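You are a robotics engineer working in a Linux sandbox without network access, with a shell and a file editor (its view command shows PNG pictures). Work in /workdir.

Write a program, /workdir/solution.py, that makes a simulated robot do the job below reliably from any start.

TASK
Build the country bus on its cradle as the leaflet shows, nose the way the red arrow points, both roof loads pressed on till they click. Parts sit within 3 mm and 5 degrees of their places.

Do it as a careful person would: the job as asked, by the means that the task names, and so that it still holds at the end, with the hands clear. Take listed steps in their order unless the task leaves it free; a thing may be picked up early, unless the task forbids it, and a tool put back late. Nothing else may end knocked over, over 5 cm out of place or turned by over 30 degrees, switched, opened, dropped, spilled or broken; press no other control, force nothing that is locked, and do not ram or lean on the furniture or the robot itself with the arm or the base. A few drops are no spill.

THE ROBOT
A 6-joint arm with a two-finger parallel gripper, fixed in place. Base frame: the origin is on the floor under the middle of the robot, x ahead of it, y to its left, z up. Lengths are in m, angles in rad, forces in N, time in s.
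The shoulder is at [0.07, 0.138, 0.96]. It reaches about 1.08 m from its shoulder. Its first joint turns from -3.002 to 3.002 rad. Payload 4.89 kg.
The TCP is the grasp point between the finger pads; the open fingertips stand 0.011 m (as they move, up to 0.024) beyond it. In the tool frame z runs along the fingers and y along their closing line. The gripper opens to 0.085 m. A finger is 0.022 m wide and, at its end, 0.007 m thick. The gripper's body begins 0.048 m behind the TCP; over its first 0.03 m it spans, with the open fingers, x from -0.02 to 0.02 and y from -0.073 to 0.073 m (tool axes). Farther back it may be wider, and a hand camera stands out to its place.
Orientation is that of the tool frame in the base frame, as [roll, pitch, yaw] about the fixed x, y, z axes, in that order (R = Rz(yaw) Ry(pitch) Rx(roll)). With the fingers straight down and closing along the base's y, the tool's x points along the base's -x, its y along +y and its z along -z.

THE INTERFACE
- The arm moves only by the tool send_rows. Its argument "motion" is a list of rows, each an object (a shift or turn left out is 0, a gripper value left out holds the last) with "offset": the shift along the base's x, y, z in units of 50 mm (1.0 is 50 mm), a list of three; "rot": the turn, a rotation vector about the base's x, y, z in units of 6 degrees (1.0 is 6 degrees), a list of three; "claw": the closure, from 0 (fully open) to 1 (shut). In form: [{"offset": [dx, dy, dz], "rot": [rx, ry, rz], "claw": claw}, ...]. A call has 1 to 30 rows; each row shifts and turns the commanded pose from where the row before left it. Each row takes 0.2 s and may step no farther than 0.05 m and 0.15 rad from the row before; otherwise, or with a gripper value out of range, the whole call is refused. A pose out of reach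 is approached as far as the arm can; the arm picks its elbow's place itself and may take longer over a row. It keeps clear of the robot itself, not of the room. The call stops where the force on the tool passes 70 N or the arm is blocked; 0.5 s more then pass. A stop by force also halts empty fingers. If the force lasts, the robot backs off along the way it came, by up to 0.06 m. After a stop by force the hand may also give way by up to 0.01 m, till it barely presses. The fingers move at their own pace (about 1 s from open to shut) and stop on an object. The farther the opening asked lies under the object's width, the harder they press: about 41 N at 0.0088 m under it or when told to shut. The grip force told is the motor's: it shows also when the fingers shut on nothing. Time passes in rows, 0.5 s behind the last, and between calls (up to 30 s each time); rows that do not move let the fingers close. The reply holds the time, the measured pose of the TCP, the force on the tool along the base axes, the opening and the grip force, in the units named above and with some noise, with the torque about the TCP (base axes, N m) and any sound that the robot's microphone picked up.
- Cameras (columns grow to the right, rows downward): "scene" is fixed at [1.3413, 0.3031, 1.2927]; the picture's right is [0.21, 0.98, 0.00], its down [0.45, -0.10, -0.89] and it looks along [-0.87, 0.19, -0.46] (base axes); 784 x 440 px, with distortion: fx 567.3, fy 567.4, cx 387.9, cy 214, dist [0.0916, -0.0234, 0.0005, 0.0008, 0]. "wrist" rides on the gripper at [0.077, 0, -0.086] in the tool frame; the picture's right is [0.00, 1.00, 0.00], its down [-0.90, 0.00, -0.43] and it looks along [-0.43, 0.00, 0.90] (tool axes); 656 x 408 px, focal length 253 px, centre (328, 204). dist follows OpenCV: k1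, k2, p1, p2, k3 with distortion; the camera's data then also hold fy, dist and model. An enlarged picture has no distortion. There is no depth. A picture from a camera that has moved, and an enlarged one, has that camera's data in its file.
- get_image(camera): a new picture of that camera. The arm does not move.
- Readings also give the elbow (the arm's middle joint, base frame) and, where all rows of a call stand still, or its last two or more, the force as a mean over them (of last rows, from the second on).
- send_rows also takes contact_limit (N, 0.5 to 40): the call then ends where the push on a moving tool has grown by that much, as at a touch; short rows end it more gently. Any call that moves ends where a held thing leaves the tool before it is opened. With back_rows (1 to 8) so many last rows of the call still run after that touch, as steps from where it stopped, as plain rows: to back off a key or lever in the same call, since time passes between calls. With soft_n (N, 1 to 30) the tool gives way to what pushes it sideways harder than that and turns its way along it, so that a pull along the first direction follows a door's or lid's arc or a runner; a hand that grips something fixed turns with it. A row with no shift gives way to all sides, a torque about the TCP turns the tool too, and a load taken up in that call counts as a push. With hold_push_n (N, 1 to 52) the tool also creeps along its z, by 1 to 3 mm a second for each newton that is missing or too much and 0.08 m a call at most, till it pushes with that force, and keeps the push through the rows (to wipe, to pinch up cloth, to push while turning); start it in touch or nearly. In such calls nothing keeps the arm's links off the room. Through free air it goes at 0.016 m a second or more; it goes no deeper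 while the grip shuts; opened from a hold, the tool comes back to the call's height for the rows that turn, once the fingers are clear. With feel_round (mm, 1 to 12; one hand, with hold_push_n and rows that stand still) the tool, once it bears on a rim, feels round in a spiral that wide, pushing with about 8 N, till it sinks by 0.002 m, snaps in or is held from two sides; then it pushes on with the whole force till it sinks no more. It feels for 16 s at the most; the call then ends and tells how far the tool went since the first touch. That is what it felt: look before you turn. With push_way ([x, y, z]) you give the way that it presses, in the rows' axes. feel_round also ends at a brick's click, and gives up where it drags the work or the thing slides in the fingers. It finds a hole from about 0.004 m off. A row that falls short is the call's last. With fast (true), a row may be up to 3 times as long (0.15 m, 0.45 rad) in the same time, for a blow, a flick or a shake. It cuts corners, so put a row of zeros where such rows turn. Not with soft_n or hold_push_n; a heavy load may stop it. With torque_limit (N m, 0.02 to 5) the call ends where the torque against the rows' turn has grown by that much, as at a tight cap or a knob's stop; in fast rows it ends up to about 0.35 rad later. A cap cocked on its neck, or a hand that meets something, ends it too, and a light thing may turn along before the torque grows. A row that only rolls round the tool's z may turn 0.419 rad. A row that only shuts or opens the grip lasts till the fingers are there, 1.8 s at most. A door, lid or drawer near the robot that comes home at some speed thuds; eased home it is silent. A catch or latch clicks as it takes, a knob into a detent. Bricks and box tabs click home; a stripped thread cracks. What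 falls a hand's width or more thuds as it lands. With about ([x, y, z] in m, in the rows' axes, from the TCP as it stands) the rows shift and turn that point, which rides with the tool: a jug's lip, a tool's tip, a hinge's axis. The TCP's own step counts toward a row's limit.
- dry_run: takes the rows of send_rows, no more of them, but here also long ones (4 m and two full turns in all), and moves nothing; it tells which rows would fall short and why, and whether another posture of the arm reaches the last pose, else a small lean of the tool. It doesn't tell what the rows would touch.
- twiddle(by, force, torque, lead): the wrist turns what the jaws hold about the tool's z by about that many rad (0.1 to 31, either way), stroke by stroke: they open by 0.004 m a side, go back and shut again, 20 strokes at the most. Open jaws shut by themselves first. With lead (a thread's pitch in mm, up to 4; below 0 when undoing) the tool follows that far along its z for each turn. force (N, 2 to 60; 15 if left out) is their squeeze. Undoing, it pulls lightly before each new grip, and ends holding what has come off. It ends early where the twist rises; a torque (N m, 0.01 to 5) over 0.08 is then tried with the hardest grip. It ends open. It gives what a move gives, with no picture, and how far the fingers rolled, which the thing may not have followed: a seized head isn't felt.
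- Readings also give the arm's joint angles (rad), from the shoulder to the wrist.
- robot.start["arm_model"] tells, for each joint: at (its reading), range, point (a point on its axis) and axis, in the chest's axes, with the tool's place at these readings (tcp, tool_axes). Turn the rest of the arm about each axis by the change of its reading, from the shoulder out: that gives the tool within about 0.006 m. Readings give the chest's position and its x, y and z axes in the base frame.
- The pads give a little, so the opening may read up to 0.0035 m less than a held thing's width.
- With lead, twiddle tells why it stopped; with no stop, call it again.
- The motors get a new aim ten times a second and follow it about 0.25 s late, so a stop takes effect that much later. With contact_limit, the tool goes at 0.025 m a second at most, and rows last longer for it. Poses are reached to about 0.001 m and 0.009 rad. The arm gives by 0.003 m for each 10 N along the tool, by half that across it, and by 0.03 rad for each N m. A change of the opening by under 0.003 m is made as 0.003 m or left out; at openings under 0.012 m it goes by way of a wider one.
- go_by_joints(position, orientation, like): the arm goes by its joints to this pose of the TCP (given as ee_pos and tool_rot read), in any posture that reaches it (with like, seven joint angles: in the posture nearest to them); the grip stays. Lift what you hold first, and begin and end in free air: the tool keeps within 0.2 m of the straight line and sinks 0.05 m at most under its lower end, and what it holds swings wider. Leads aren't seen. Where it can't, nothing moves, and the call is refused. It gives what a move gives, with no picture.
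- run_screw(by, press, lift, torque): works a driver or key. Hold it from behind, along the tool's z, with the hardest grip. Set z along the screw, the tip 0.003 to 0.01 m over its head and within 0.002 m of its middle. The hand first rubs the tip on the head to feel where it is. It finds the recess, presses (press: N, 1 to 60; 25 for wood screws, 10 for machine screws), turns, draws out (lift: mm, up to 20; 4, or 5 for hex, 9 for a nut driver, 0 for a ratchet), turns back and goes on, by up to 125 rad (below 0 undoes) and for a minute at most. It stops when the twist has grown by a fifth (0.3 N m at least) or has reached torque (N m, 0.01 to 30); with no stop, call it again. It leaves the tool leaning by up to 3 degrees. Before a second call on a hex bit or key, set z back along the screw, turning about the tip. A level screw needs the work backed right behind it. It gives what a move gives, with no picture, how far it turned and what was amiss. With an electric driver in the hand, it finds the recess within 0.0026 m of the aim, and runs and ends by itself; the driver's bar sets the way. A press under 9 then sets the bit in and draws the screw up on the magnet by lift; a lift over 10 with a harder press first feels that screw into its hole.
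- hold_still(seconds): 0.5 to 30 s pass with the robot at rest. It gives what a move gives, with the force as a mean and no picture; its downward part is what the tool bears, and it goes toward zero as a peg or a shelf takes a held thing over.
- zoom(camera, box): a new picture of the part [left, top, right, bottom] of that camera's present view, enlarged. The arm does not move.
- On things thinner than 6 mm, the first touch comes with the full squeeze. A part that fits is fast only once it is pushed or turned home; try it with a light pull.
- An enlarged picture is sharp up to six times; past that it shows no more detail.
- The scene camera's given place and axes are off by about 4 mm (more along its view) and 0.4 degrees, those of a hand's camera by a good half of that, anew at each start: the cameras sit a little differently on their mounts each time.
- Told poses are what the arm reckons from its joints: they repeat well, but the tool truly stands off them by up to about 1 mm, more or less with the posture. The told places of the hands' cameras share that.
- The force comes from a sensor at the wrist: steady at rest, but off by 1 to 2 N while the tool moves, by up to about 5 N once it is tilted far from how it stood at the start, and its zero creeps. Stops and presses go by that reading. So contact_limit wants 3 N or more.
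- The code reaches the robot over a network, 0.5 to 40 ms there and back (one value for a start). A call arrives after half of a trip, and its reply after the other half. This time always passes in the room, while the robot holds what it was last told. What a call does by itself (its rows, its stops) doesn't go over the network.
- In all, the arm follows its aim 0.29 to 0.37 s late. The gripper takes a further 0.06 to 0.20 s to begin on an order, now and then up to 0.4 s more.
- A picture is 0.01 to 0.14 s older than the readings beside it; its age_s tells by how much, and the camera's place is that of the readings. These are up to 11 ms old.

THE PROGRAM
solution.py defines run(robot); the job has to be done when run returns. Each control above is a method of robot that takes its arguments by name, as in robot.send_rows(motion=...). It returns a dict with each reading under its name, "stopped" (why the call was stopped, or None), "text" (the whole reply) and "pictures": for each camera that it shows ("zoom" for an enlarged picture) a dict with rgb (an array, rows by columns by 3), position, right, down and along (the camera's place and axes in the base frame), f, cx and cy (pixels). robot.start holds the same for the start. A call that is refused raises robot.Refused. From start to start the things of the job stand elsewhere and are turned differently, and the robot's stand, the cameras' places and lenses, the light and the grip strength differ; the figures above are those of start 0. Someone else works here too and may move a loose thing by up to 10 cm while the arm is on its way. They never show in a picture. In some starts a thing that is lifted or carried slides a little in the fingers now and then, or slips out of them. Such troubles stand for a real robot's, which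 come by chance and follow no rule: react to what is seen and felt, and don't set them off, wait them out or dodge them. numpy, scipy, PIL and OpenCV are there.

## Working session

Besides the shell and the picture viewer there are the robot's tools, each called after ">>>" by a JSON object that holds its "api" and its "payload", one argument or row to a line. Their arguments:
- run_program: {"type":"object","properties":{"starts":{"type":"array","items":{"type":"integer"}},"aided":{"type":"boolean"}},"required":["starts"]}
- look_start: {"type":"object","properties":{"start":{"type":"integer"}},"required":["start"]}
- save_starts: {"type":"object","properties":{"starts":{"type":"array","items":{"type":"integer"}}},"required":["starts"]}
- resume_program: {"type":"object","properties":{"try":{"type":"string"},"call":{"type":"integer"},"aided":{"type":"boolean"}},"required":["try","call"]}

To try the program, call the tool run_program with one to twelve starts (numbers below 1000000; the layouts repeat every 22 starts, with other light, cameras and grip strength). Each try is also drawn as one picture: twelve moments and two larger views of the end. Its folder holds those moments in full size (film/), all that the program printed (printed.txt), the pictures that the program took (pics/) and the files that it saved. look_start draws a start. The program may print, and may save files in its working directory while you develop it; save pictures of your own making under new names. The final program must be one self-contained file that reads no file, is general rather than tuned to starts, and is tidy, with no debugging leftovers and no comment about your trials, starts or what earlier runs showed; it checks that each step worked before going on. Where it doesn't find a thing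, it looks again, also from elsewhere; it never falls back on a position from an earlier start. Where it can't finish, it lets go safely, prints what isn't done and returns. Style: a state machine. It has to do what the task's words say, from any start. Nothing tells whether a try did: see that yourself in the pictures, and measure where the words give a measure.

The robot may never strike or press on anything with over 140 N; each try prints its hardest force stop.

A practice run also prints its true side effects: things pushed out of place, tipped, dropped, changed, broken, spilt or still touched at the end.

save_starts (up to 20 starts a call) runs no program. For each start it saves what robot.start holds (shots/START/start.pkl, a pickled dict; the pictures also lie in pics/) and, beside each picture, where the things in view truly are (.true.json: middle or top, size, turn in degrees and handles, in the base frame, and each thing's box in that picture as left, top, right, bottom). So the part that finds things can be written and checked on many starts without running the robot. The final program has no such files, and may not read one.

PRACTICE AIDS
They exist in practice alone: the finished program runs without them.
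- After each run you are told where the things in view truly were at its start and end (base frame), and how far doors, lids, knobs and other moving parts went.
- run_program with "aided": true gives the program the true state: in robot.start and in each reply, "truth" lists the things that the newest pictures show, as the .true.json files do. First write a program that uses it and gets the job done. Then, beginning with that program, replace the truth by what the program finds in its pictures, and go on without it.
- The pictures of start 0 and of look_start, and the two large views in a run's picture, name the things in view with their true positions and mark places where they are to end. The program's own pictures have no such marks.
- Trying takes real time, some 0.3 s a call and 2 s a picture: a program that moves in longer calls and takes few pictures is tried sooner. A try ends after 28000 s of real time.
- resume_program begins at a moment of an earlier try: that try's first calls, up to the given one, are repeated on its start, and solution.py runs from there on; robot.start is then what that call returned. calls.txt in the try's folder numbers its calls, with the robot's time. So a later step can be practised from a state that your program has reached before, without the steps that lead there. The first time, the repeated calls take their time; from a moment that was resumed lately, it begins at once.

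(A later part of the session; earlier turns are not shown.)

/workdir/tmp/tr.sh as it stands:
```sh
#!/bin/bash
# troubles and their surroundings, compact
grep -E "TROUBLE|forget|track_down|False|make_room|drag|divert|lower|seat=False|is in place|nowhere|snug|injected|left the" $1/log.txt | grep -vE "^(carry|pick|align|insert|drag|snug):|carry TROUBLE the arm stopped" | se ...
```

>>> {"api": "run_program", "payload": {
  "starts": [132,1011,1013,1061,1031,1047,1071,1062]
}}

```text
start 132: the program ran to its end; ended at 1039 s after 664 calls; force stops 0; side effects: none; picture: runs/025_start132/film.png
truly, at the start (base frame, m): bus chassis middle [0.411, 0.34, 0.759], turned -145.0 degrees; wheel set middle [0.188, 0.635, 0.76], turned -131.0 degrees; wheel set middle [0.165, 0.38, 0.76], turned 163.0 degrees; bus bumper middle [0.407, 0.684, 0.747], turned -158.0 degrees; bus bonnet middle [0.029, 0.414, 0.754], turned -157.0 degrees; bus body middle [0.753, 0.699, 0.755], turned -117.0 degrees; bus bench middle [0.64, 0.714, 0.761], turned -147.0 degrees; bus bench middle [0.82, 0.509, 0.761], turned -51.0 degrees; bus bench middle [0.515, 0.474, 0.761], turned -154.0 degrees; windscreen panel middle [0.573, 0.565, 0.78], turned 0.0 degrees; tail board middle [0.475, 0.693, 0.774], turned 142.0 degrees; spare wheel middle [0.62, 0.367, 0.755], turned 57.0 degrees; bus roof middle [0.084, 0.527, 0.753], turned 10.0 degrees; toy milk churn middle [0.587, 0.449, 0.753], turned 57.0 degrees; toy coffee sack middle [0.563, 0.671, 0.757], turned -145.0 degrees; baluster middle [-0.032, 0.61, 0.765], turned 0.0 degrees
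truly, at the end (base frame, m): bus chassis middle [0.379, 0.575, 0.785], turned 0.0 degrees; wheel set middle [0.311, 0.575, 0.776], turned 0.0 degrees; wheel set middle [0.464, 0.576, 0.776], turned 0.0 degrees; bus bumper middle [0.491, 0.575, 0.784], turned 0.0 degrees; bus bonnet middle [0.466, 0.575, 0.811], turned 0.0 degrees; bus body middle [0.348, 0.575, 0.812], turned 0.0 degrees; bus bench middle [0.348, 0.575, 0.827], turned 0.0 degrees; bus bench middle [0.39, 0.575, 0.827], turned 0.0 degrees; bus bench middle [0.306, 0.576, 0.827], turned 0.0 degrees; windscreen panel middle [0.427, 0.575, 0.84], turned 180.0 degrees; tail board middle [0.261, 0.575, 0.84], turned 0.0 degrees; spare wheel middle [0.257, 0.575, 0.833], turned 180.0 degrees; bus roof middle [0.348, 0.575, 0.881], turned 0.0 degrees; toy milk churn middle [0.378, 0.575, 0.898], turned -65.0 degrees; toy coffee sack middle [0.308, 0.575, 0.897], turned 95.0 degrees; leaflet middle [0.348, 0.86, 0.873], turned 7.0 degrees
The bus is built.

start 1011: the program ran to its end; ended at 730 s after 478 calls; force stops 0; side effects: none; picture: runs/025_start1011/film.png
truly, at the start (base frame, m): bus chassis middle [0.354, 0.559, 0.759], turned 178.0 degrees; wheel set middle [0.436, 0.779, 0.76], turned 154.0 degrees; wheel set middle [0.376, 0.455, 0.76], turned -156.0 degrees; bus bumper middle [0.07, 0.743, 0.747], turned 167.0 degrees; bus bonnet middle [0.176, 0.749, 0.754], turned -171.0 degrees; bus body middle [0.785, 0.654, 0.755], turned 73.0 degrees; bus bench middle [0.582, 0.532, 0.761], turned -88.0 degrees; bus bench middle [0.772, 0.459, 0.761], turned 103.0 degrees; bus bench middle [0.455, 0.472, 0.761], turned 21.0 degrees; windscreen panel middle [0.573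, 0.665, 0.78], turned 0.0 degrees; tail board middle [0.671, 0.783, 0.774], turned -148.0 degrees; spare wheel middle [0.564, 0.778, 0.755], turned 84.0 degrees; bus roof middle [0.077, 0.525, 0.753], turned 102.0 degrees; toy milk churn middle [0.324, 0.772, 0.753], turned 44.0 degrees; toy coffee sack middle [0.619, 0.474, 0.757], turned 38.0 degrees
truly, at the end (base frame, m): bus chassis middle [0.379, 0.675, 0.785], turned 0.0 degrees; wheel set middle [0.311, 0.675, 0.776], turned 0.0 degrees; wheel set middle [0.464, 0.674, 0.776], turned 0.0 degrees; bus bumper middle [0.491, 0.674, 0.784], turned 0.0 degrees; bus bonnet middle [0.467, 0.675, 0.811], turned 0.0 degrees; bus body middle [0.348, 0.675, 0.812], turned 0.0 degrees; bus bench middle [0.349, 0.675, 0.827], turned 0.0 degrees; bus bench middle [0.39, 0.675, 0.827], turned -1.0 degrees; bus bench middle [0.306, 0.675, 0.827], turned 0.0 degrees; windscreen panel middle [0.428, 0.675, 0.84], turned 0.0 degrees; tail board middle [0.261, 0.676, 0.84], turned -1.0 degrees; bus roof middle [0.348, 0.675, 0.881], turned -1.0 degrees; toy milk churn middle [0.378, 0.675, 0.898], turned -90.0 degrees; toy coffee sack middle [0.308, 0.676, 0.897], turned -68.0 degrees; leaflet middle [0.365, 0.965, 0.873], turned 5.0 degrees
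The bus is built.

start 1013: the program ran to its end; ended at 853 s after 567 calls; force stops 0; side effects: none; picture: runs/025_start1013/film.png
truly, at the start (base frame, m): bus chassis middle [0.303, 0.478, 0.759], turned -1.0 degrees; wheel set middle [0.149, 0.356, 0.76], turned -104.0 degrees; wheel set middle [0.28, 0.364, 0.76], turned 161.0 degrees; bus bumper middle [0.176, 0.702, 0.747], turned 26.0 degrees; bus bonnet middle [0.009, 0.388, 0.754], turned -132.0 degrees; bus body middle [0.64, 0.714, 0.755], turned -179.0 degrees; bus bench middle [0.496, 0.677, 0.761], turned 59.0 degrees; bus bench middle [0.453, 0.402, 0.761], turned -137.0 degrees; bus bench middle [0.366, 0.392, 0.761], turned 24.0 degrees; windscreen panel middle [0.523, 0.565, 0.78], turned 0.0 degrees; tail board middle [0.661, 0.351, 0.774], turned 128.0 degrees; spare wheel middle [0.595, 0.472, 0.755], turned 176.0 degrees; bus roof middle [0.037, 0.62, 0.753], turned -91.0 degrees; toy milk churn middle [0.377, 0.714, 0.753], turned -157.0 degrees; toy coffee sack middle [0.575, 0.402, 0.757], turned -78.0 degrees
truly, at the end (base frame, m): bus chassis middle [0.33, 0.575, 0.785], turned 0.0 degrees; wheel set middle [0.414, 0.574, 0.776], turned 0.0 degrees; wheel set middle [0.262, 0.576, 0.776], turned 0.0 degrees; bus bumper middle [0.441, 0.575, 0.784], turned 0.0 degrees; bus bonnet middle [0.417, 0.575, 0.811], turned 0.0 degrees; bus body middle [0.299, 0.575, 0.812], turned 180.0 degrees; bus bench middle [0.299, 0.575, 0.827], turned 0.0 degrees; bus bench middle [0.341, 0.575, 0.827], turned 0.0 degrees; bus bench middle [0.257, 0.575, 0.827], turned 0.0 degrees; windscreen panel middle [0.378, 0.575, 0.84], turned 0.0 degrees; tail board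 middle [0.212, 0.575, 0.84], turned 0.0 degrees; bus roof middle [0.299, 0.574, 0.881], turned 0.0 degrees; toy milk churn middle [0.329, 0.574, 0.898], turned -90.0 degrees; toy coffee sack middle [0.259, 0.575, 0.897], turned -176.0 degrees; leaflet middle [0.42, 0.87, 0.873], turned 3.0 degrees
The bus is built.

start 1061: the program ran to its end; ended at 830 s after 545 calls; force stops 0; side effects: none; picture: runs/025_start1061/film.png
truly, at the start (base frame, m): bus chassis middle [0.393, 0.475, 0.759], turned 3.0 degrees; wheel set middle [0.24, 0.376, 0.76], turned -177.0 degrees; wheel set middle [0.375, 0.35, 0.76], turned 141.0 degrees; bus bumper middle [0.002, 0.502, 0.747], turned 118.0 degrees; bus bonnet middle [0.158, 0.452, 0.754], turned 84.0 degrees; bus body middle [0.675, 0.41, 0.755], turned 119.0 degrees; bus bench middle [0.591, 0.693, 0.761], turned 179.0 degrees; bus bench middle [0.473, 0.392, 0.761], turned 7.0 degrees; bus bench middle [0.676, 0.702, 0.761], turned -24.0 degrees; windscreen panel middle [0.573, 0.565, 0.78], turned 0.0 degrees; tail board middle [0.395, 0.697, 0.774], turned -32.0 degrees; spare wheel middle [0.491, 0.723, 0.756], turned 177.0 degrees; bus roof middle [0.123, 0.604, 0.753], turned -103.0 degrees; toy milk churn middle [0.502, 0.328, 0.753], turned 53.0 degrees; toy coffee sack middle [0.76, 0.613, 0.757], turned -135.0 degrees; leaflet middle [0.43, 0.869, 0.873], turned 5.0 degrees
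truly, at the end (base frame, m): bus chassis middle [0.38, 0.575, 0.785], turned 0.0 degrees; wheel set middle [0.312, 0.575, 0.776], turned -180.0 degrees; wheel set middle [0.465, 0.575, 0.776], turned -180.0 degrees; bus bumper middle [0.491, 0.575, 0.784], turned 0.0 degrees; bus bonnet middle [0.467, 0.575, 0.811], turned 0.0 degrees; bus body middle [0.349, 0.575, 0.812], turned 0.0 degrees; bus bench middle [0.35, 0.575, 0.827], turned 0.0 degrees; bus bench middle [0.307, 0.575, 0.827], turned 0.0 degrees; bus bench middle [0.392, 0.575, 0.827], turned 0.0 degrees; windscreen panel middle [0.428, 0.575, 0.84], turned 0.0 degrees; tail board middle [0.262, 0.575, 0.84], turned 0.0 degrees; bus roof middle [0.349, 0.575, 0.881], turned 0.0 degrees; toy milk churn middle [0.379, 0.575, 0.898], turned 90.0 degrees; toy coffee sack middle [0.309, 0.575, 0.897], turned 143.0 degrees; leaflet middle [0.43, 0.869, 0.873], turned 5.0 degrees
The bus is built.

start 1031: the program ran to its end; ended at 803 s after 522 calls; force stops 0; side effects: none; picture: runs/025_start1031/film.png
truly, at the start (base frame, m): bus chassis middle [0.357, 0.514, 0.759], turned -1.0 degrees; wheel set middle [0.215, 0.445, 0.76], turned 65.0 degrees; wheel set middle [0.163, 0.728, 0.76], turned -90.0 degrees; bus bumper middle [0.231, 0.731, 0.747], turned 16.0 degrees; bus bonnet middle [0.121, 0.554, 0.754], turned 173.0 degrees; bus body middle [0.731, 0.813, 0.755], turned -58.0 degrees; bus bench middle [0.711, 0.469, 0.761], turned 125.0 degrees; bus bench middle [0.374, 0.722, 0.761], turned 138.0 degrees; bus bench middle [0.343, 0.379, 0.761], turned -3.0 degrees; windscreen panel middle [0.523, 0.615, 0.78], turned 0.0 degrees; tail board middle [0.536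, 0.533, 0.774], turned 152.0 degrees; spare wheel middle [0.48, 0.739, 0.755], turned 45.0 degrees; bus roof middle [0.033, 0.702, 0.753], turned 102.0 degrees; toy milk churn middle [0.553, 0.417, 0.753], turned 147.0 degrees; toy coffee sack middle [0.752, 0.61, 0.757], turned 121.0 degrees
truly, at the end (base frame, m): bus chassis middle [0.329, 0.625, 0.785], turned 0.0 degrees; wheel set middle [0.414, 0.625, 0.776], turned -180.0 degrees; wheel set middle [0.261, 0.625, 0.776], turned 0.0 degrees; bus bumper middle [0.441, 0.625, 0.784], turned 0.0 degrees; bus bonnet middle [0.417, 0.625, 0.811], turned 0.0 degrees; bus body middle [0.298, 0.625, 0.812], turned 180.0 degrees; bus bench middle [0.34, 0.625, 0.827], turned 0.0 degrees; bus bench middle [0.256, 0.625, 0.827], turned 0.0 degrees; bus bench middle [0.298, 0.626, 0.827], turned 0.0 degrees; windscreen panel middle [0.377, 0.625, 0.84], turned 0.0 degrees; tail board middle [0.211, 0.626, 0.84], turned 0.0 degrees; spare wheel middle [0.207, 0.626, 0.833], turned 179.0 degrees; bus roof middle [0.298, 0.626, 0.881], turned 0.0 degrees; toy milk churn middle [0.328, 0.626, 0.898], turned -90.0 degrees; toy coffee sack middle [0.258, 0.626, 0.897], turned 112.0 degrees; leaflet middle [0.32, 0.916, 0.873], turned 4.0 degrees
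The bus is built.

start 1047: the program ran to its end; ended at 1011 s after 657 calls; force stops 0; side effects: none; picture: runs/025_start1047/film.png
truly, at the start (base frame, m): bus chassis middle [0.327, 0.573, 0.759], turned -3.0 degrees; wheel set middle [0.058, 0.475, 0.76], turned -178.0 degrees; wheel set middle [0.077, 0.585, 0.76], turned -58.0 degrees; bus bumper middle [0.25, 0.471, 0.747], turned -157.0 degrees; bus bonnet middle [0.094, 0.78, 0.754], turned 15.0 degrees; bus body middle [0.763, 0.679, 0.755], turned -80.0 degrees; bus bench middle [0.504, 0.481, 0.761], turned -135.0 degrees; bus bench middle [0.386, 0.505, 0.761], turned 76.0 degrees; bus bench middle [0.432, 0.769, 0.761], turned -76.0 degrees; windscreen panel middle [0.523, 0.665, 0.78], turned 0.0 degrees; tail board middle [0.608, 0.78, 0.774], turned -51.0 degrees; spare wheel middle [0.621, 0.841, 0.755], turned -31.0 degrees; bus roof middle [-0.006, 0.741, 0.753], turned 88.0 degrees; toy milk churn middle [0.502, 0.789, 0.753], turned 51.0 degrees; toy coffee sack middle [0.499, 0.575, 0.757], turned -72.0 degrees
truly, at the end (base frame, m): bus chassis middle [0.329, 0.675, 0.785], turned 0.0 degrees; wheel set middle [0.415, 0.675, 0.776], turned -180.0 degrees; wheel set middle [0.262, 0.675, 0.776], turned 179.0 degrees; bus bumper middle [0.441, 0.675, 0.784], turned 0.0 degrees; bus bonnet middle [0.417, 0.675, 0.811], turned 0.0 degrees; bus body middle [0.299, 0.675, 0.812], turned 0.0 degrees; bus bench middle [0.341, 0.676, 0.827], turned 0.0 degrees; bus bench middle [0.298, 0.675, 0.827], turned 0.0 degrees; bus bench middle [0.257, 0.675, 0.827], turned 0.0 degrees; windscreen panel middle [0.378, 0.675, 0.84], turned 180.0 degrees; tail board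 middle [0.211, 0.676, 0.84], turned 0.0 degrees; spare wheel middle [0.208, 0.676, 0.833], turned 0.0 degrees; bus roof middle [0.298, 0.675, 0.881], turned -1.0 degrees; toy milk churn middle [0.328, 0.675, 0.898], turned 158.0 degrees; toy coffee sack middle [0.258, 0.676, 0.897], turned 146.0 degrees; leaflet middle [0.29, 0.956, 0.873], turned 4.0 degrees
The bus is built.

start 1071: the program ran to its end; ended at 939 s after 619 calls; force stops 0; side effects: none; picture: runs/025_start1071/film.png
truly, at the start (base frame, m): bus chassis middle [0.229, 0.348, 0.759], turned -38.0 degrees; wheel set middle [0.098, 0.561, 0.76], turned -114.0 degrees; wheel set middle [0.115, 0.685, 0.76], turned 176.0 degrees; bus bumper middle [0.337, 0.687, 0.747], turned -68.0 degrees; bus bonnet middle [0.391, 0.378, 0.754], turned -129.0 degrees; bus body middle [0.785, 0.549, 0.755], turned 90.0 degrees; bus bench middle [0.601, 0.459, 0.761], turned -175.0 degrees; bus bench middle [0.486, 0.3, 0.761], turned 85.0 degrees; bus bench middle [0.62, 0.778, 0.761], turned -106.0 degrees; windscreen panel middle [0.573, 0.565, 0.78], turned 0.0 degrees; tail board middle [0.534, 0.664, 0.774], turned -166.0 degrees; spare wheel middle [0.424, 0.641, 0.755], turned -84.0 degrees; bus roof middle [0.186, 0.6, 0.753], turned 87.0 degrees; toy milk churn middle [0.447, 0.691, 0.753], turned -121.0 degrees; toy coffee sack middle [0.656, 0.406, 0.757], turned -70.0 degrees
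truly, at the end (base frame, m): bus chassis middle [0.38, 0.575, 0.785], turned 0.0 degrees; wheel set middle [0.312, 0.575, 0.776], turned -180.0 degrees; wheel set middle [0.464, 0.576, 0.776], turned -179.0 degrees; bus bumper middle [0.491, 0.576, 0.784], turned 0.0 degrees; bus bonnet middle [0.467, 0.576, 0.811], turned 0.0 degrees; bus body middle [0.349, 0.575, 0.812], turned 180.0 degrees; bus bench middle [0.307, 0.575, 0.827], turned 0.0 degrees; bus bench middle [0.348, 0.575, 0.827], turned 0.0 degrees; bus bench middle [0.391, 0.575, 0.827], turned 0.0 degrees; windscreen panel middle [0.428, 0.575, 0.84], turned 0.0 degrees; tail board middle [0.262, 0.575, 0.84], turned 0.0 degrees; spare wheel middle [0.258, 0.575, 0.833], turned 0.0 degrees; bus roof middle [0.349, 0.575, 0.881], turned 0.0 degrees; toy milk churn middle [0.379, 0.575, 0.898], turned -67.0 degrees; toy coffee sack middle [0.309, 0.575, 0.897], turned -137.0 degrees; leaflet middle [0.354, 0.862, 0.873], turned -4.0 degrees
The bus is built.

start 1062: the program ran to its end; ended at 557 s after 378 calls; force stops 0; side effects: bus axle0 on the floor; picture: runs/025_start1062/film.png
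truly, at the start (base frame, m): bus chassis middle [0.189, 0.394, 0.759], turned 96.0 degrees; wheel set middle [0.273, 0.391, 0.76], turned 79.0 degrees; wheel set middle [0.057, 0.5, 0.76], turned 88.0 degrees; bus bumper middle [0.048, 0.428, 0.747], turned 76.0 degrees; bus bonnet middle [0.25, 0.756, 0.754], turned -17.0 degrees; bus body middle [0.695, 0.489, 0.755], turned 68.0 degrees; bus bench middle [0.451, 0.398, 0.761], turned 166.0 degrees; bus bench middle [0.575, 0.503, 0.761], turned -91.0 degrees; bus bench middle [0.703, 0.635, 0.761], turned 112.0 degrees; windscreen panel middle [0.473, 0.615, 0.78], turned 0.0 degrees; tail board middle [0.45, 0.73, 0.774], turned 77.0 degrees; spare wheel middle [0.364, 0.784, 0.755], turned -116.0 degrees; bus roof middle [0.031, 0.672, 0.753], turned -35.0 degrees; toy milk churn middle [0.279, 0.512, 0.753], turned -59.0 degrees; toy coffee sack middle [0.392, 0.552, 0.757], turned 60.0 degrees; leaflet middle [0.326, 0.932, 0.873], turned 0.0 degrees
truly, at the end (base frame, m): bus chassis middle [0.281, 0.625, 0.785], turned 0.0 degrees; wheel set middle [0.213, 0.625, 0.776], turned 180.0 degrees; bus bumper middle [0.048, 0.428, 0.747], turned 76.0 degrees; bus bonnet middle [0.25, 0.756, 0.754], turned -17.0 degrees; bus body middle [0.695, 0.489, 0.755], turned 68.0 degrees; bus bench middle [0.451, 0.398, 0.761], turned 166.0 degrees; bus bench middle [0.575, 0.503, 0.761], turned -91.0 degrees; bus bench middle [0.703, 0.635, 0.761], turned 112.0 degrees; windscreen panel middle [0.473, 0.615, 0.78], turned 0.0 degrees; tail board middle [0.45, 0.73, 0.774], turned 77.0 degrees; spare wheel middle [0.364, 0.784, 0.755], turned -116.0 degrees; bus roof middle [0.031, 0.672, 0.753], turned -35.0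 degrees; toy milk churn middle [0.279, 0.512, 0.753], turned -59.0 degrees; toy coffee sack middle [0.392, 0.552, 0.757], turned 60.0 degrees; lacquer tin middle [0.805, 0.7, 0.771], turned 0.0 degrees; lacquer tin middle [0.815, 0.56, 0.771], turned 0.0 degrees
Not done: wheel set, bumper, bonnet, body, bench, bench, bench, tail board, windscreen, spare wheel, roof, sack, churn
```

```bash
cd /workdir; bash tmp/tr.sh runs/025_start1062 170 | head; awk '/plan wheel set/{c++} c>=2' runs/025_start1062/log.txt | head -14 | cut -c1-200; echo; for d in runs/01[5-9]_* runs/02[05]_*; do grep -B3 -A7 "forget wheel set" $d/log.txt | grep -E "left the tool|forget wheel|inspect wheel set True|track_down wheel set . *lacks True|thud" | cut -c1-110 | sed "s|^|${d#runs/} |; s/the held thing left the tool/DROP/"; done
```

```text
[ 135.0 #121] stop: injected: DROP
[ 135.0 #121] forget chassis [210.05 447.82 829.38]
[ 150.8 #130] track_down chassis False lacks False 
  OK chassis
  OK wheel set
[ 218.5 #174] inspect wheel set False q 0.73 [272.84 390.31 759.41] up [1. 0. 0.] 
[ 218.5 #174] forget wheel set [272.84 390.31 759.41]
[ 250.6 #201] track_down wheel set False lacks True 
[ 293.9 #225] inspect wheel set False q 0.30 [-283.12 676.04 823.66] up [0.69 0.65 0.31] 
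[ 312.8 #235] inspect wheel set False q 0.33 [434.76 529.52 707.31] up [ 0.71 0.7 -0.11] 

015_start101 [ 382.6 #310]    stop: injected: DROP None F [ 0.   0.3 -0.5] w 0.0479 
015_start101 [ 382.6 #310] carry TROUBLE the arm stopped: injected: DROP
015_start101 carry: the arm stopped: injected: DROP
015_start101 [ 382.6 #310]   forget wheel set [177.07 641.68 837.92]
015_start101 [ 404.9 #334]   inspect wheel set True q 0.79 [ 68.88 507.92 759.9 ] up [ 1. -0. -0.] cpu 0.3
015_start102 [ 226.4 #185]    stop: injected: DROP None F [-0.8  0.8  0.1] w 0.0481 
015_start102 [ 226.4 #185] carry TROUBLE the arm stopped: injected: DROP
015_start102 carry: the arm stopped: injected: DROP
015_start102 [ 226.4 #185]   forget wheel set [210.8  673.49 839.48]
015_start102 [ 233.9 #196]   inspect wheel set True q 0.67 [206.84 721.81 777.8 ] up [0. 1. 0.] cpu 0.3
015_start102 [ 250.5 #208]   inspect wheel set True q 0.76 [207.22 721.88 777.91] up [0. 1. 0.] cpu 0.3
015_start102 [ 304.4 #237]    stop: injected: DROP None F [-0.7  0.2 -0.1] w 0.0476 
015_start102 [ 304.4 #237] carry TROUBLE the arm stopped: injected: DROP
015_start102 carry: the arm stopped: injected: DROP
015_start102 [ 304.4 #237]   forget wheel set [ 78.65 629.4  850.39]
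015_start102 [ 319.5 #254]   inspect wheel set True q 0.71 [ 61.93 626.73 765.77] up [ 0.97 -0.24 -0.01] cpu 0.8
015_start103 [ 185.6 #161]    stop: injected: DROP None F [ 0.1 -0.3  0.9] w 0.048 
015_start103 [ 185.6 #161] carry TROUBLE the arm stopped: injected: DROP
015_start103 carry: the arm stopped: injected: DROP
015_start103 [ 185.6 #161]   forget wheel set [233.36 578.69 837.51]
015_start103 [ 214.3 #188]   inspect wheel set True q 0.61 [207.34 665.25 765.78] up [ 0.97  0.25 -0.02] cpu 0.8
015_start103 [ 267.0 #217]    stop: injected: DROP None F [ 0.1 -0.1  0.3] w 0.0476 
015_start103 [ 267.0 #217] carry TROUBLE the arm stopped: injected: DROP
015_start103 carry: the arm stopped: injected: DROP
015_start103 [ 267.0 #217]   forget wheel set [236.96 668.76 834.42]
015_start103 [ 274.5 #224]   inspect wheel set True q 0.71 [319.47 711.99 759.81] up [1. 0. 0.] cpu 0.3
017_start108 [ 224.8 #215]    stop: injected: DROP None F [0.  0.4 0. ] w 0.0481 
017_start108 [ 224.8 #215] carry TROUBLE the arm stopped: injected: DROP
017_start108 carry: the arm stopped: injected: DROP
017_start108 [ 224.8 #215]   forget wheel set [317.35 577.27 850.62]
017_start108 [ 248.3 #243]   inspect wheel set True q 0.50 [215.37 619.51 779.19] up [0. 1. 0.] cpu 0.8
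017_start110 [ 343.6 #268]   forget wheel set [466.03 574.85 776.45]
017_start111 [ 164.4 #160]    stop: injected: DROP None F [-0.7 -0.4  0.1] w 0.0479 
017_start111 [ 164.4 #160] carry TROUBLE the arm stopped: injected: DROP
017_start111 carry: the arm stopped: injected: DROP
017_start111 [ 164.4 #160]   forget wheel set [280.74 377.75 851.84]
017_start111 [ 171.4 #167]   inspect wheel set True q 0.74 [279.32 366.91 759.59] up [ 1. -0.  0.] cpu 0.3
017_start111 [ 220.3 #196]    stop: injected: DROP None F [-0.5 -0.3 -0.2] w 0.0479 
017_start111 [ 220.3 #196] carry TROUBLE the arm stopped: injected: DROP
017_start111 carry: the arm stopped: injected: DROP
017_start111 [ 220.3 #196]   forget wheel set [415.5  574.99 844.01]
017_start111 [ 239.8 #212]   inspect wheel set True q 0.78 [400.69 450.14 759.74] up [1. 0. 0.] cpu 0.3
018_start113 [ 170.6 #160]    stop: injected: DROP None F [0.  0.6 0.2] w 0.0477 
018_start113 [ 170.6 #160] carry TROUBLE the arm stopped: injected: DROP
018_start113 carry: the arm stopped: injected: DROP
018_start113 [ 170.6 #160]   forget wheel set [198.51 715.32 832.53]
018_start113 [ 178.2 #170]   inspect wheel set True q 0.75 [236.06 728.77 759.47] up [1. 0. 0.] cpu 0.4
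018_start114 [ 164.4 #159]   forget wheel set [265.28 478.59 759.17]
018_start114 [ 170.5 #165]   inspect wheel set True q 0.79 [187.28 500.97 759.54] up [ 1.  0. -0.] cpu 0.3
018_start116 [ 197.4 #171]    stop: injected: DROP None F [-0.5  0.   0.1] w 0.0477 
018_start116 [ 197.4 #171] carry TROUBLE the arm stopped: injected: DROP
018_start116 carry: the arm stopped: injected: DROP
018_start116 [ 197.4 #171]   forget wheel set [136.89 577.18 838.32]
018_start116 [ 218.1 #187]   inspect wheel set True q 0.79 [ 55.14 483.31 760.18] up [ 1.  0. -0.] cpu 0.3
019_start120 [ 189.0 #165]   forget wheel set [371.42 356.55 759.83]
019_start122 [ 219.3 #178]    stop: injected: DROP None F [-0.3  0.4 -0.3] w 0.0476 
019_start122 [ 219.3 #178] carry TROUBLE the arm stopped: injected: DROP
019_start122 carry: the arm stopped: injected: DROP
019_start122 [ 219.3 #178]   forget wheel set [ 565.76 -409.66  851.25]
019_start122 [ 245.2 #198]   inspect wheel set True q 0.69 [ 402.07 -405.1   759.46] up [ 1. -0. -0.] cpu 0.3
019_start123 [ 160.7 #145]    stop: injected: DROP None F [0.  0.2 0.6] w 0.0476 
019_start123 [ 160.7 #145] carry TROUBLE the arm stopped: injected: DROP
019_start123 carry: the arm stopped: injected: DROP
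019_start123 [ 160.7 #145]   forget wheel set [128.46 617.86 835.13]
019_start123 [ 167.7 #153]   inspect wheel set True q 0.72 [134.77 635.51 759.81] up [1. 0. 0.] cpu 0.3
020_start127 [ 165.2 #151]    stop: injected: DROP None F [-0.2 -0.3  0.4] w 0.0477 
020_start127 [ 165.2 #151] carry TROUBLE the arm stopped: injected: DROP
020_start127 carry: the arm stopped: injected: DROP
020_start127 [ 165.2 #151]   forget wheel set [344.15 446.65 851.74]
020_start127 [ 172.2 #158]   inspect wheel set True q 0.72 [335.85 460.15 759.87] up [1. 0. 0.] cpu 0.4
020_start127 [ 230.0 #188]    stop: injected: DROP None F [-0.4 -0.2  0.4] w 0.0477 
020_start127 [ 230.0 #188] carry TROUBLE the arm stopped: injected: DROP
020_start127 carry: the arm stopped: injected: DROP
020_start127 [ 230.0 #188]   forget wheel set [464.14 575.37 851.52]
020_start127 [ 255.3 #208]   inspect wheel set True q 0.81 [427.65 744.23 769.07] up [-0.  1.  0.] cpu 0.3
020_start128 [ 195.5 #140]    stop: injected: DROP None F [-0.9  0.5  0. ] w 0.048 
020_start128 [ 195.5 #140] carry TROUBLE the arm stopped: injected: DROP
020_start128 carry: the arm stopped: injected: DROP
020_start128 [ 195.5 #140]   forget wheel set [301.4  549.28 841.92]
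020_start128 [ 197.4 #141]    stop: None None F [-0.9 -0.2 -0.2] w 0.048 ['heard: thud']
020_start131 [ 172.2 #171]    stop: injected: DROP None F [ 0.1  0.4 -0.1] w 0.0479 
020_start131 [ 172.2 #171] carry TROUBLE the arm stopped: injected: DROP
020_start131 carry: the arm stopped: injected: DROP
020_start131 [ 172.2 #171]   forget wheel set [367.05 725.7  852.29]
020_start131 [ 203.8 #200]   inspect wheel set True q 0.76 [390.74 738.83 766.31] up [ 0.98 -0.2   0.01] cpu 0.8
020_start133 [ 226.1 #183]    stop: injected: DROP None F [-0.3 -0.3  0. ] w 0.0477 
020_start133 [ 226.1 #183] carry TROUBLE the arm stopped: injected: DROP
020_start133 carry: the arm stopped: injected: DROP
020_start133 [ 226.1 #183]   forget wheel set [374.41 554.25 842.89]
020_start133 [ 252.5 #203]   inspect wheel set True q 0.79 [304.07 413.13 759.92] up [ 1. -0. -0.] cpu 0.3
025_start1031 [ 198.8 #157]    stop: row 10: DROP None F [ 0.3 -0.3 -0.1] w 0.0481 ['heard: thud']
025_start1031 [ 198.8 #157] carry TROUBLE the arm stopped: stopped in row 10: DROP; the commanded po
025_start1031 carry: the arm stopped: stopped in row 10: DROP; the commanded pose is now the measure
025_start1031 [ 198.8 #157]   forget wheel set [281.77 519.04 852.05]
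025_start1031 [ 211.2 #168]   inspect wheel set True q 0.79 [256.64 490.79 760.27] up [ 1. -0. -0.] cpu 1.1
025_start1031 [ 232.1 #176]    stop: row 15: DROP None F [ 0.1 -0.2 -0.6] w 0.0481 ['heard: thud']
025_start1031 [ 232.1 #176] carry TROUBLE the arm stopped: stopped in row 15: DROP; the commanded po
025_start1031 carry: the arm stopped: stopped in row 15: DROP; the commanded pose is now the measure
025_start1031 [ 232.1 #176]   forget wheel set [298.93 533.06 852.25]
025_start1031 [ 239.6 #183]   inspect wheel set True q 0.72 [255.   536.35 759.88] up [ 1. -0.  0.] cpu 0.4
025_start1061 [ 222.2 #177]    stop: injected: DROP None F [ 0.  -0.2 -0.1] w 0.0476 
025_start1061 [ 222.2 #177] carry TROUBLE the arm stopped: injected: DROP
025_start1061 carry: the arm stopped: injected: DROP
025_start1061 [ 222.2 #177]   forget wheel set [394.6  389.58 851.35]
025_start1061 [ 229.5 #184]   inspect wheel set True q 0.86 [390.88 380.7  759.86] up [1. 0. 0.] cpu 0.4
025_start1062 [ 218.5 #174]   forget wheel set [272.84 390.31 759.41]
025_start1071 [ 192.2 #166]    stop: injected: DROP None F [-0.4  0.3 -0.2] w 0.048 
025_start1071 [ 192.2 #166] carry TROUBLE the arm stopped: injected: DROP
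025_start1071 carry: the arm stopped: injected: DROP
025_start1071 [ 192.2 #166]   forget wheel set [221.77 578.43 836.58]
025_start1071 [ 216.7 #185]   inspect wheel set True q 0.76 [248.09 689.92 759.81] up [1. 0. 0.] cpu 0.4
```

```bash
cd /workdir && ls && cat build.sh && wc -l src/*.py
```

```text
__pycache__
build.sh
dev.py
pics
runs
shots
solution.py
src
start0
tmp
#!/bin/bash
# usage: build.sh [extra.py]  -> solution.py from src/*.py (+ an extra dev file)
cd /workdir
cat src/[0-9]*.py > solution.py
if [ -n "$1" ]; then printf '\n\n' >> solution.py; cat "$1" >> solution.py; fi
python3 -m py_compile solution.py && wc -l solution.py
   321 src/10_geometry.py
   193 src/20_models.py
    39 src/25_hand.py
   290 src/30_vision.py
   273 src/35_finder.py
    28 src/37_stereo.py
   166 src/40_arm.py
   344 src/50_planner.py
   138 src/60_world.py
   290 src/70_eyes.py
   467 src/80_job.py
  2549 total
```

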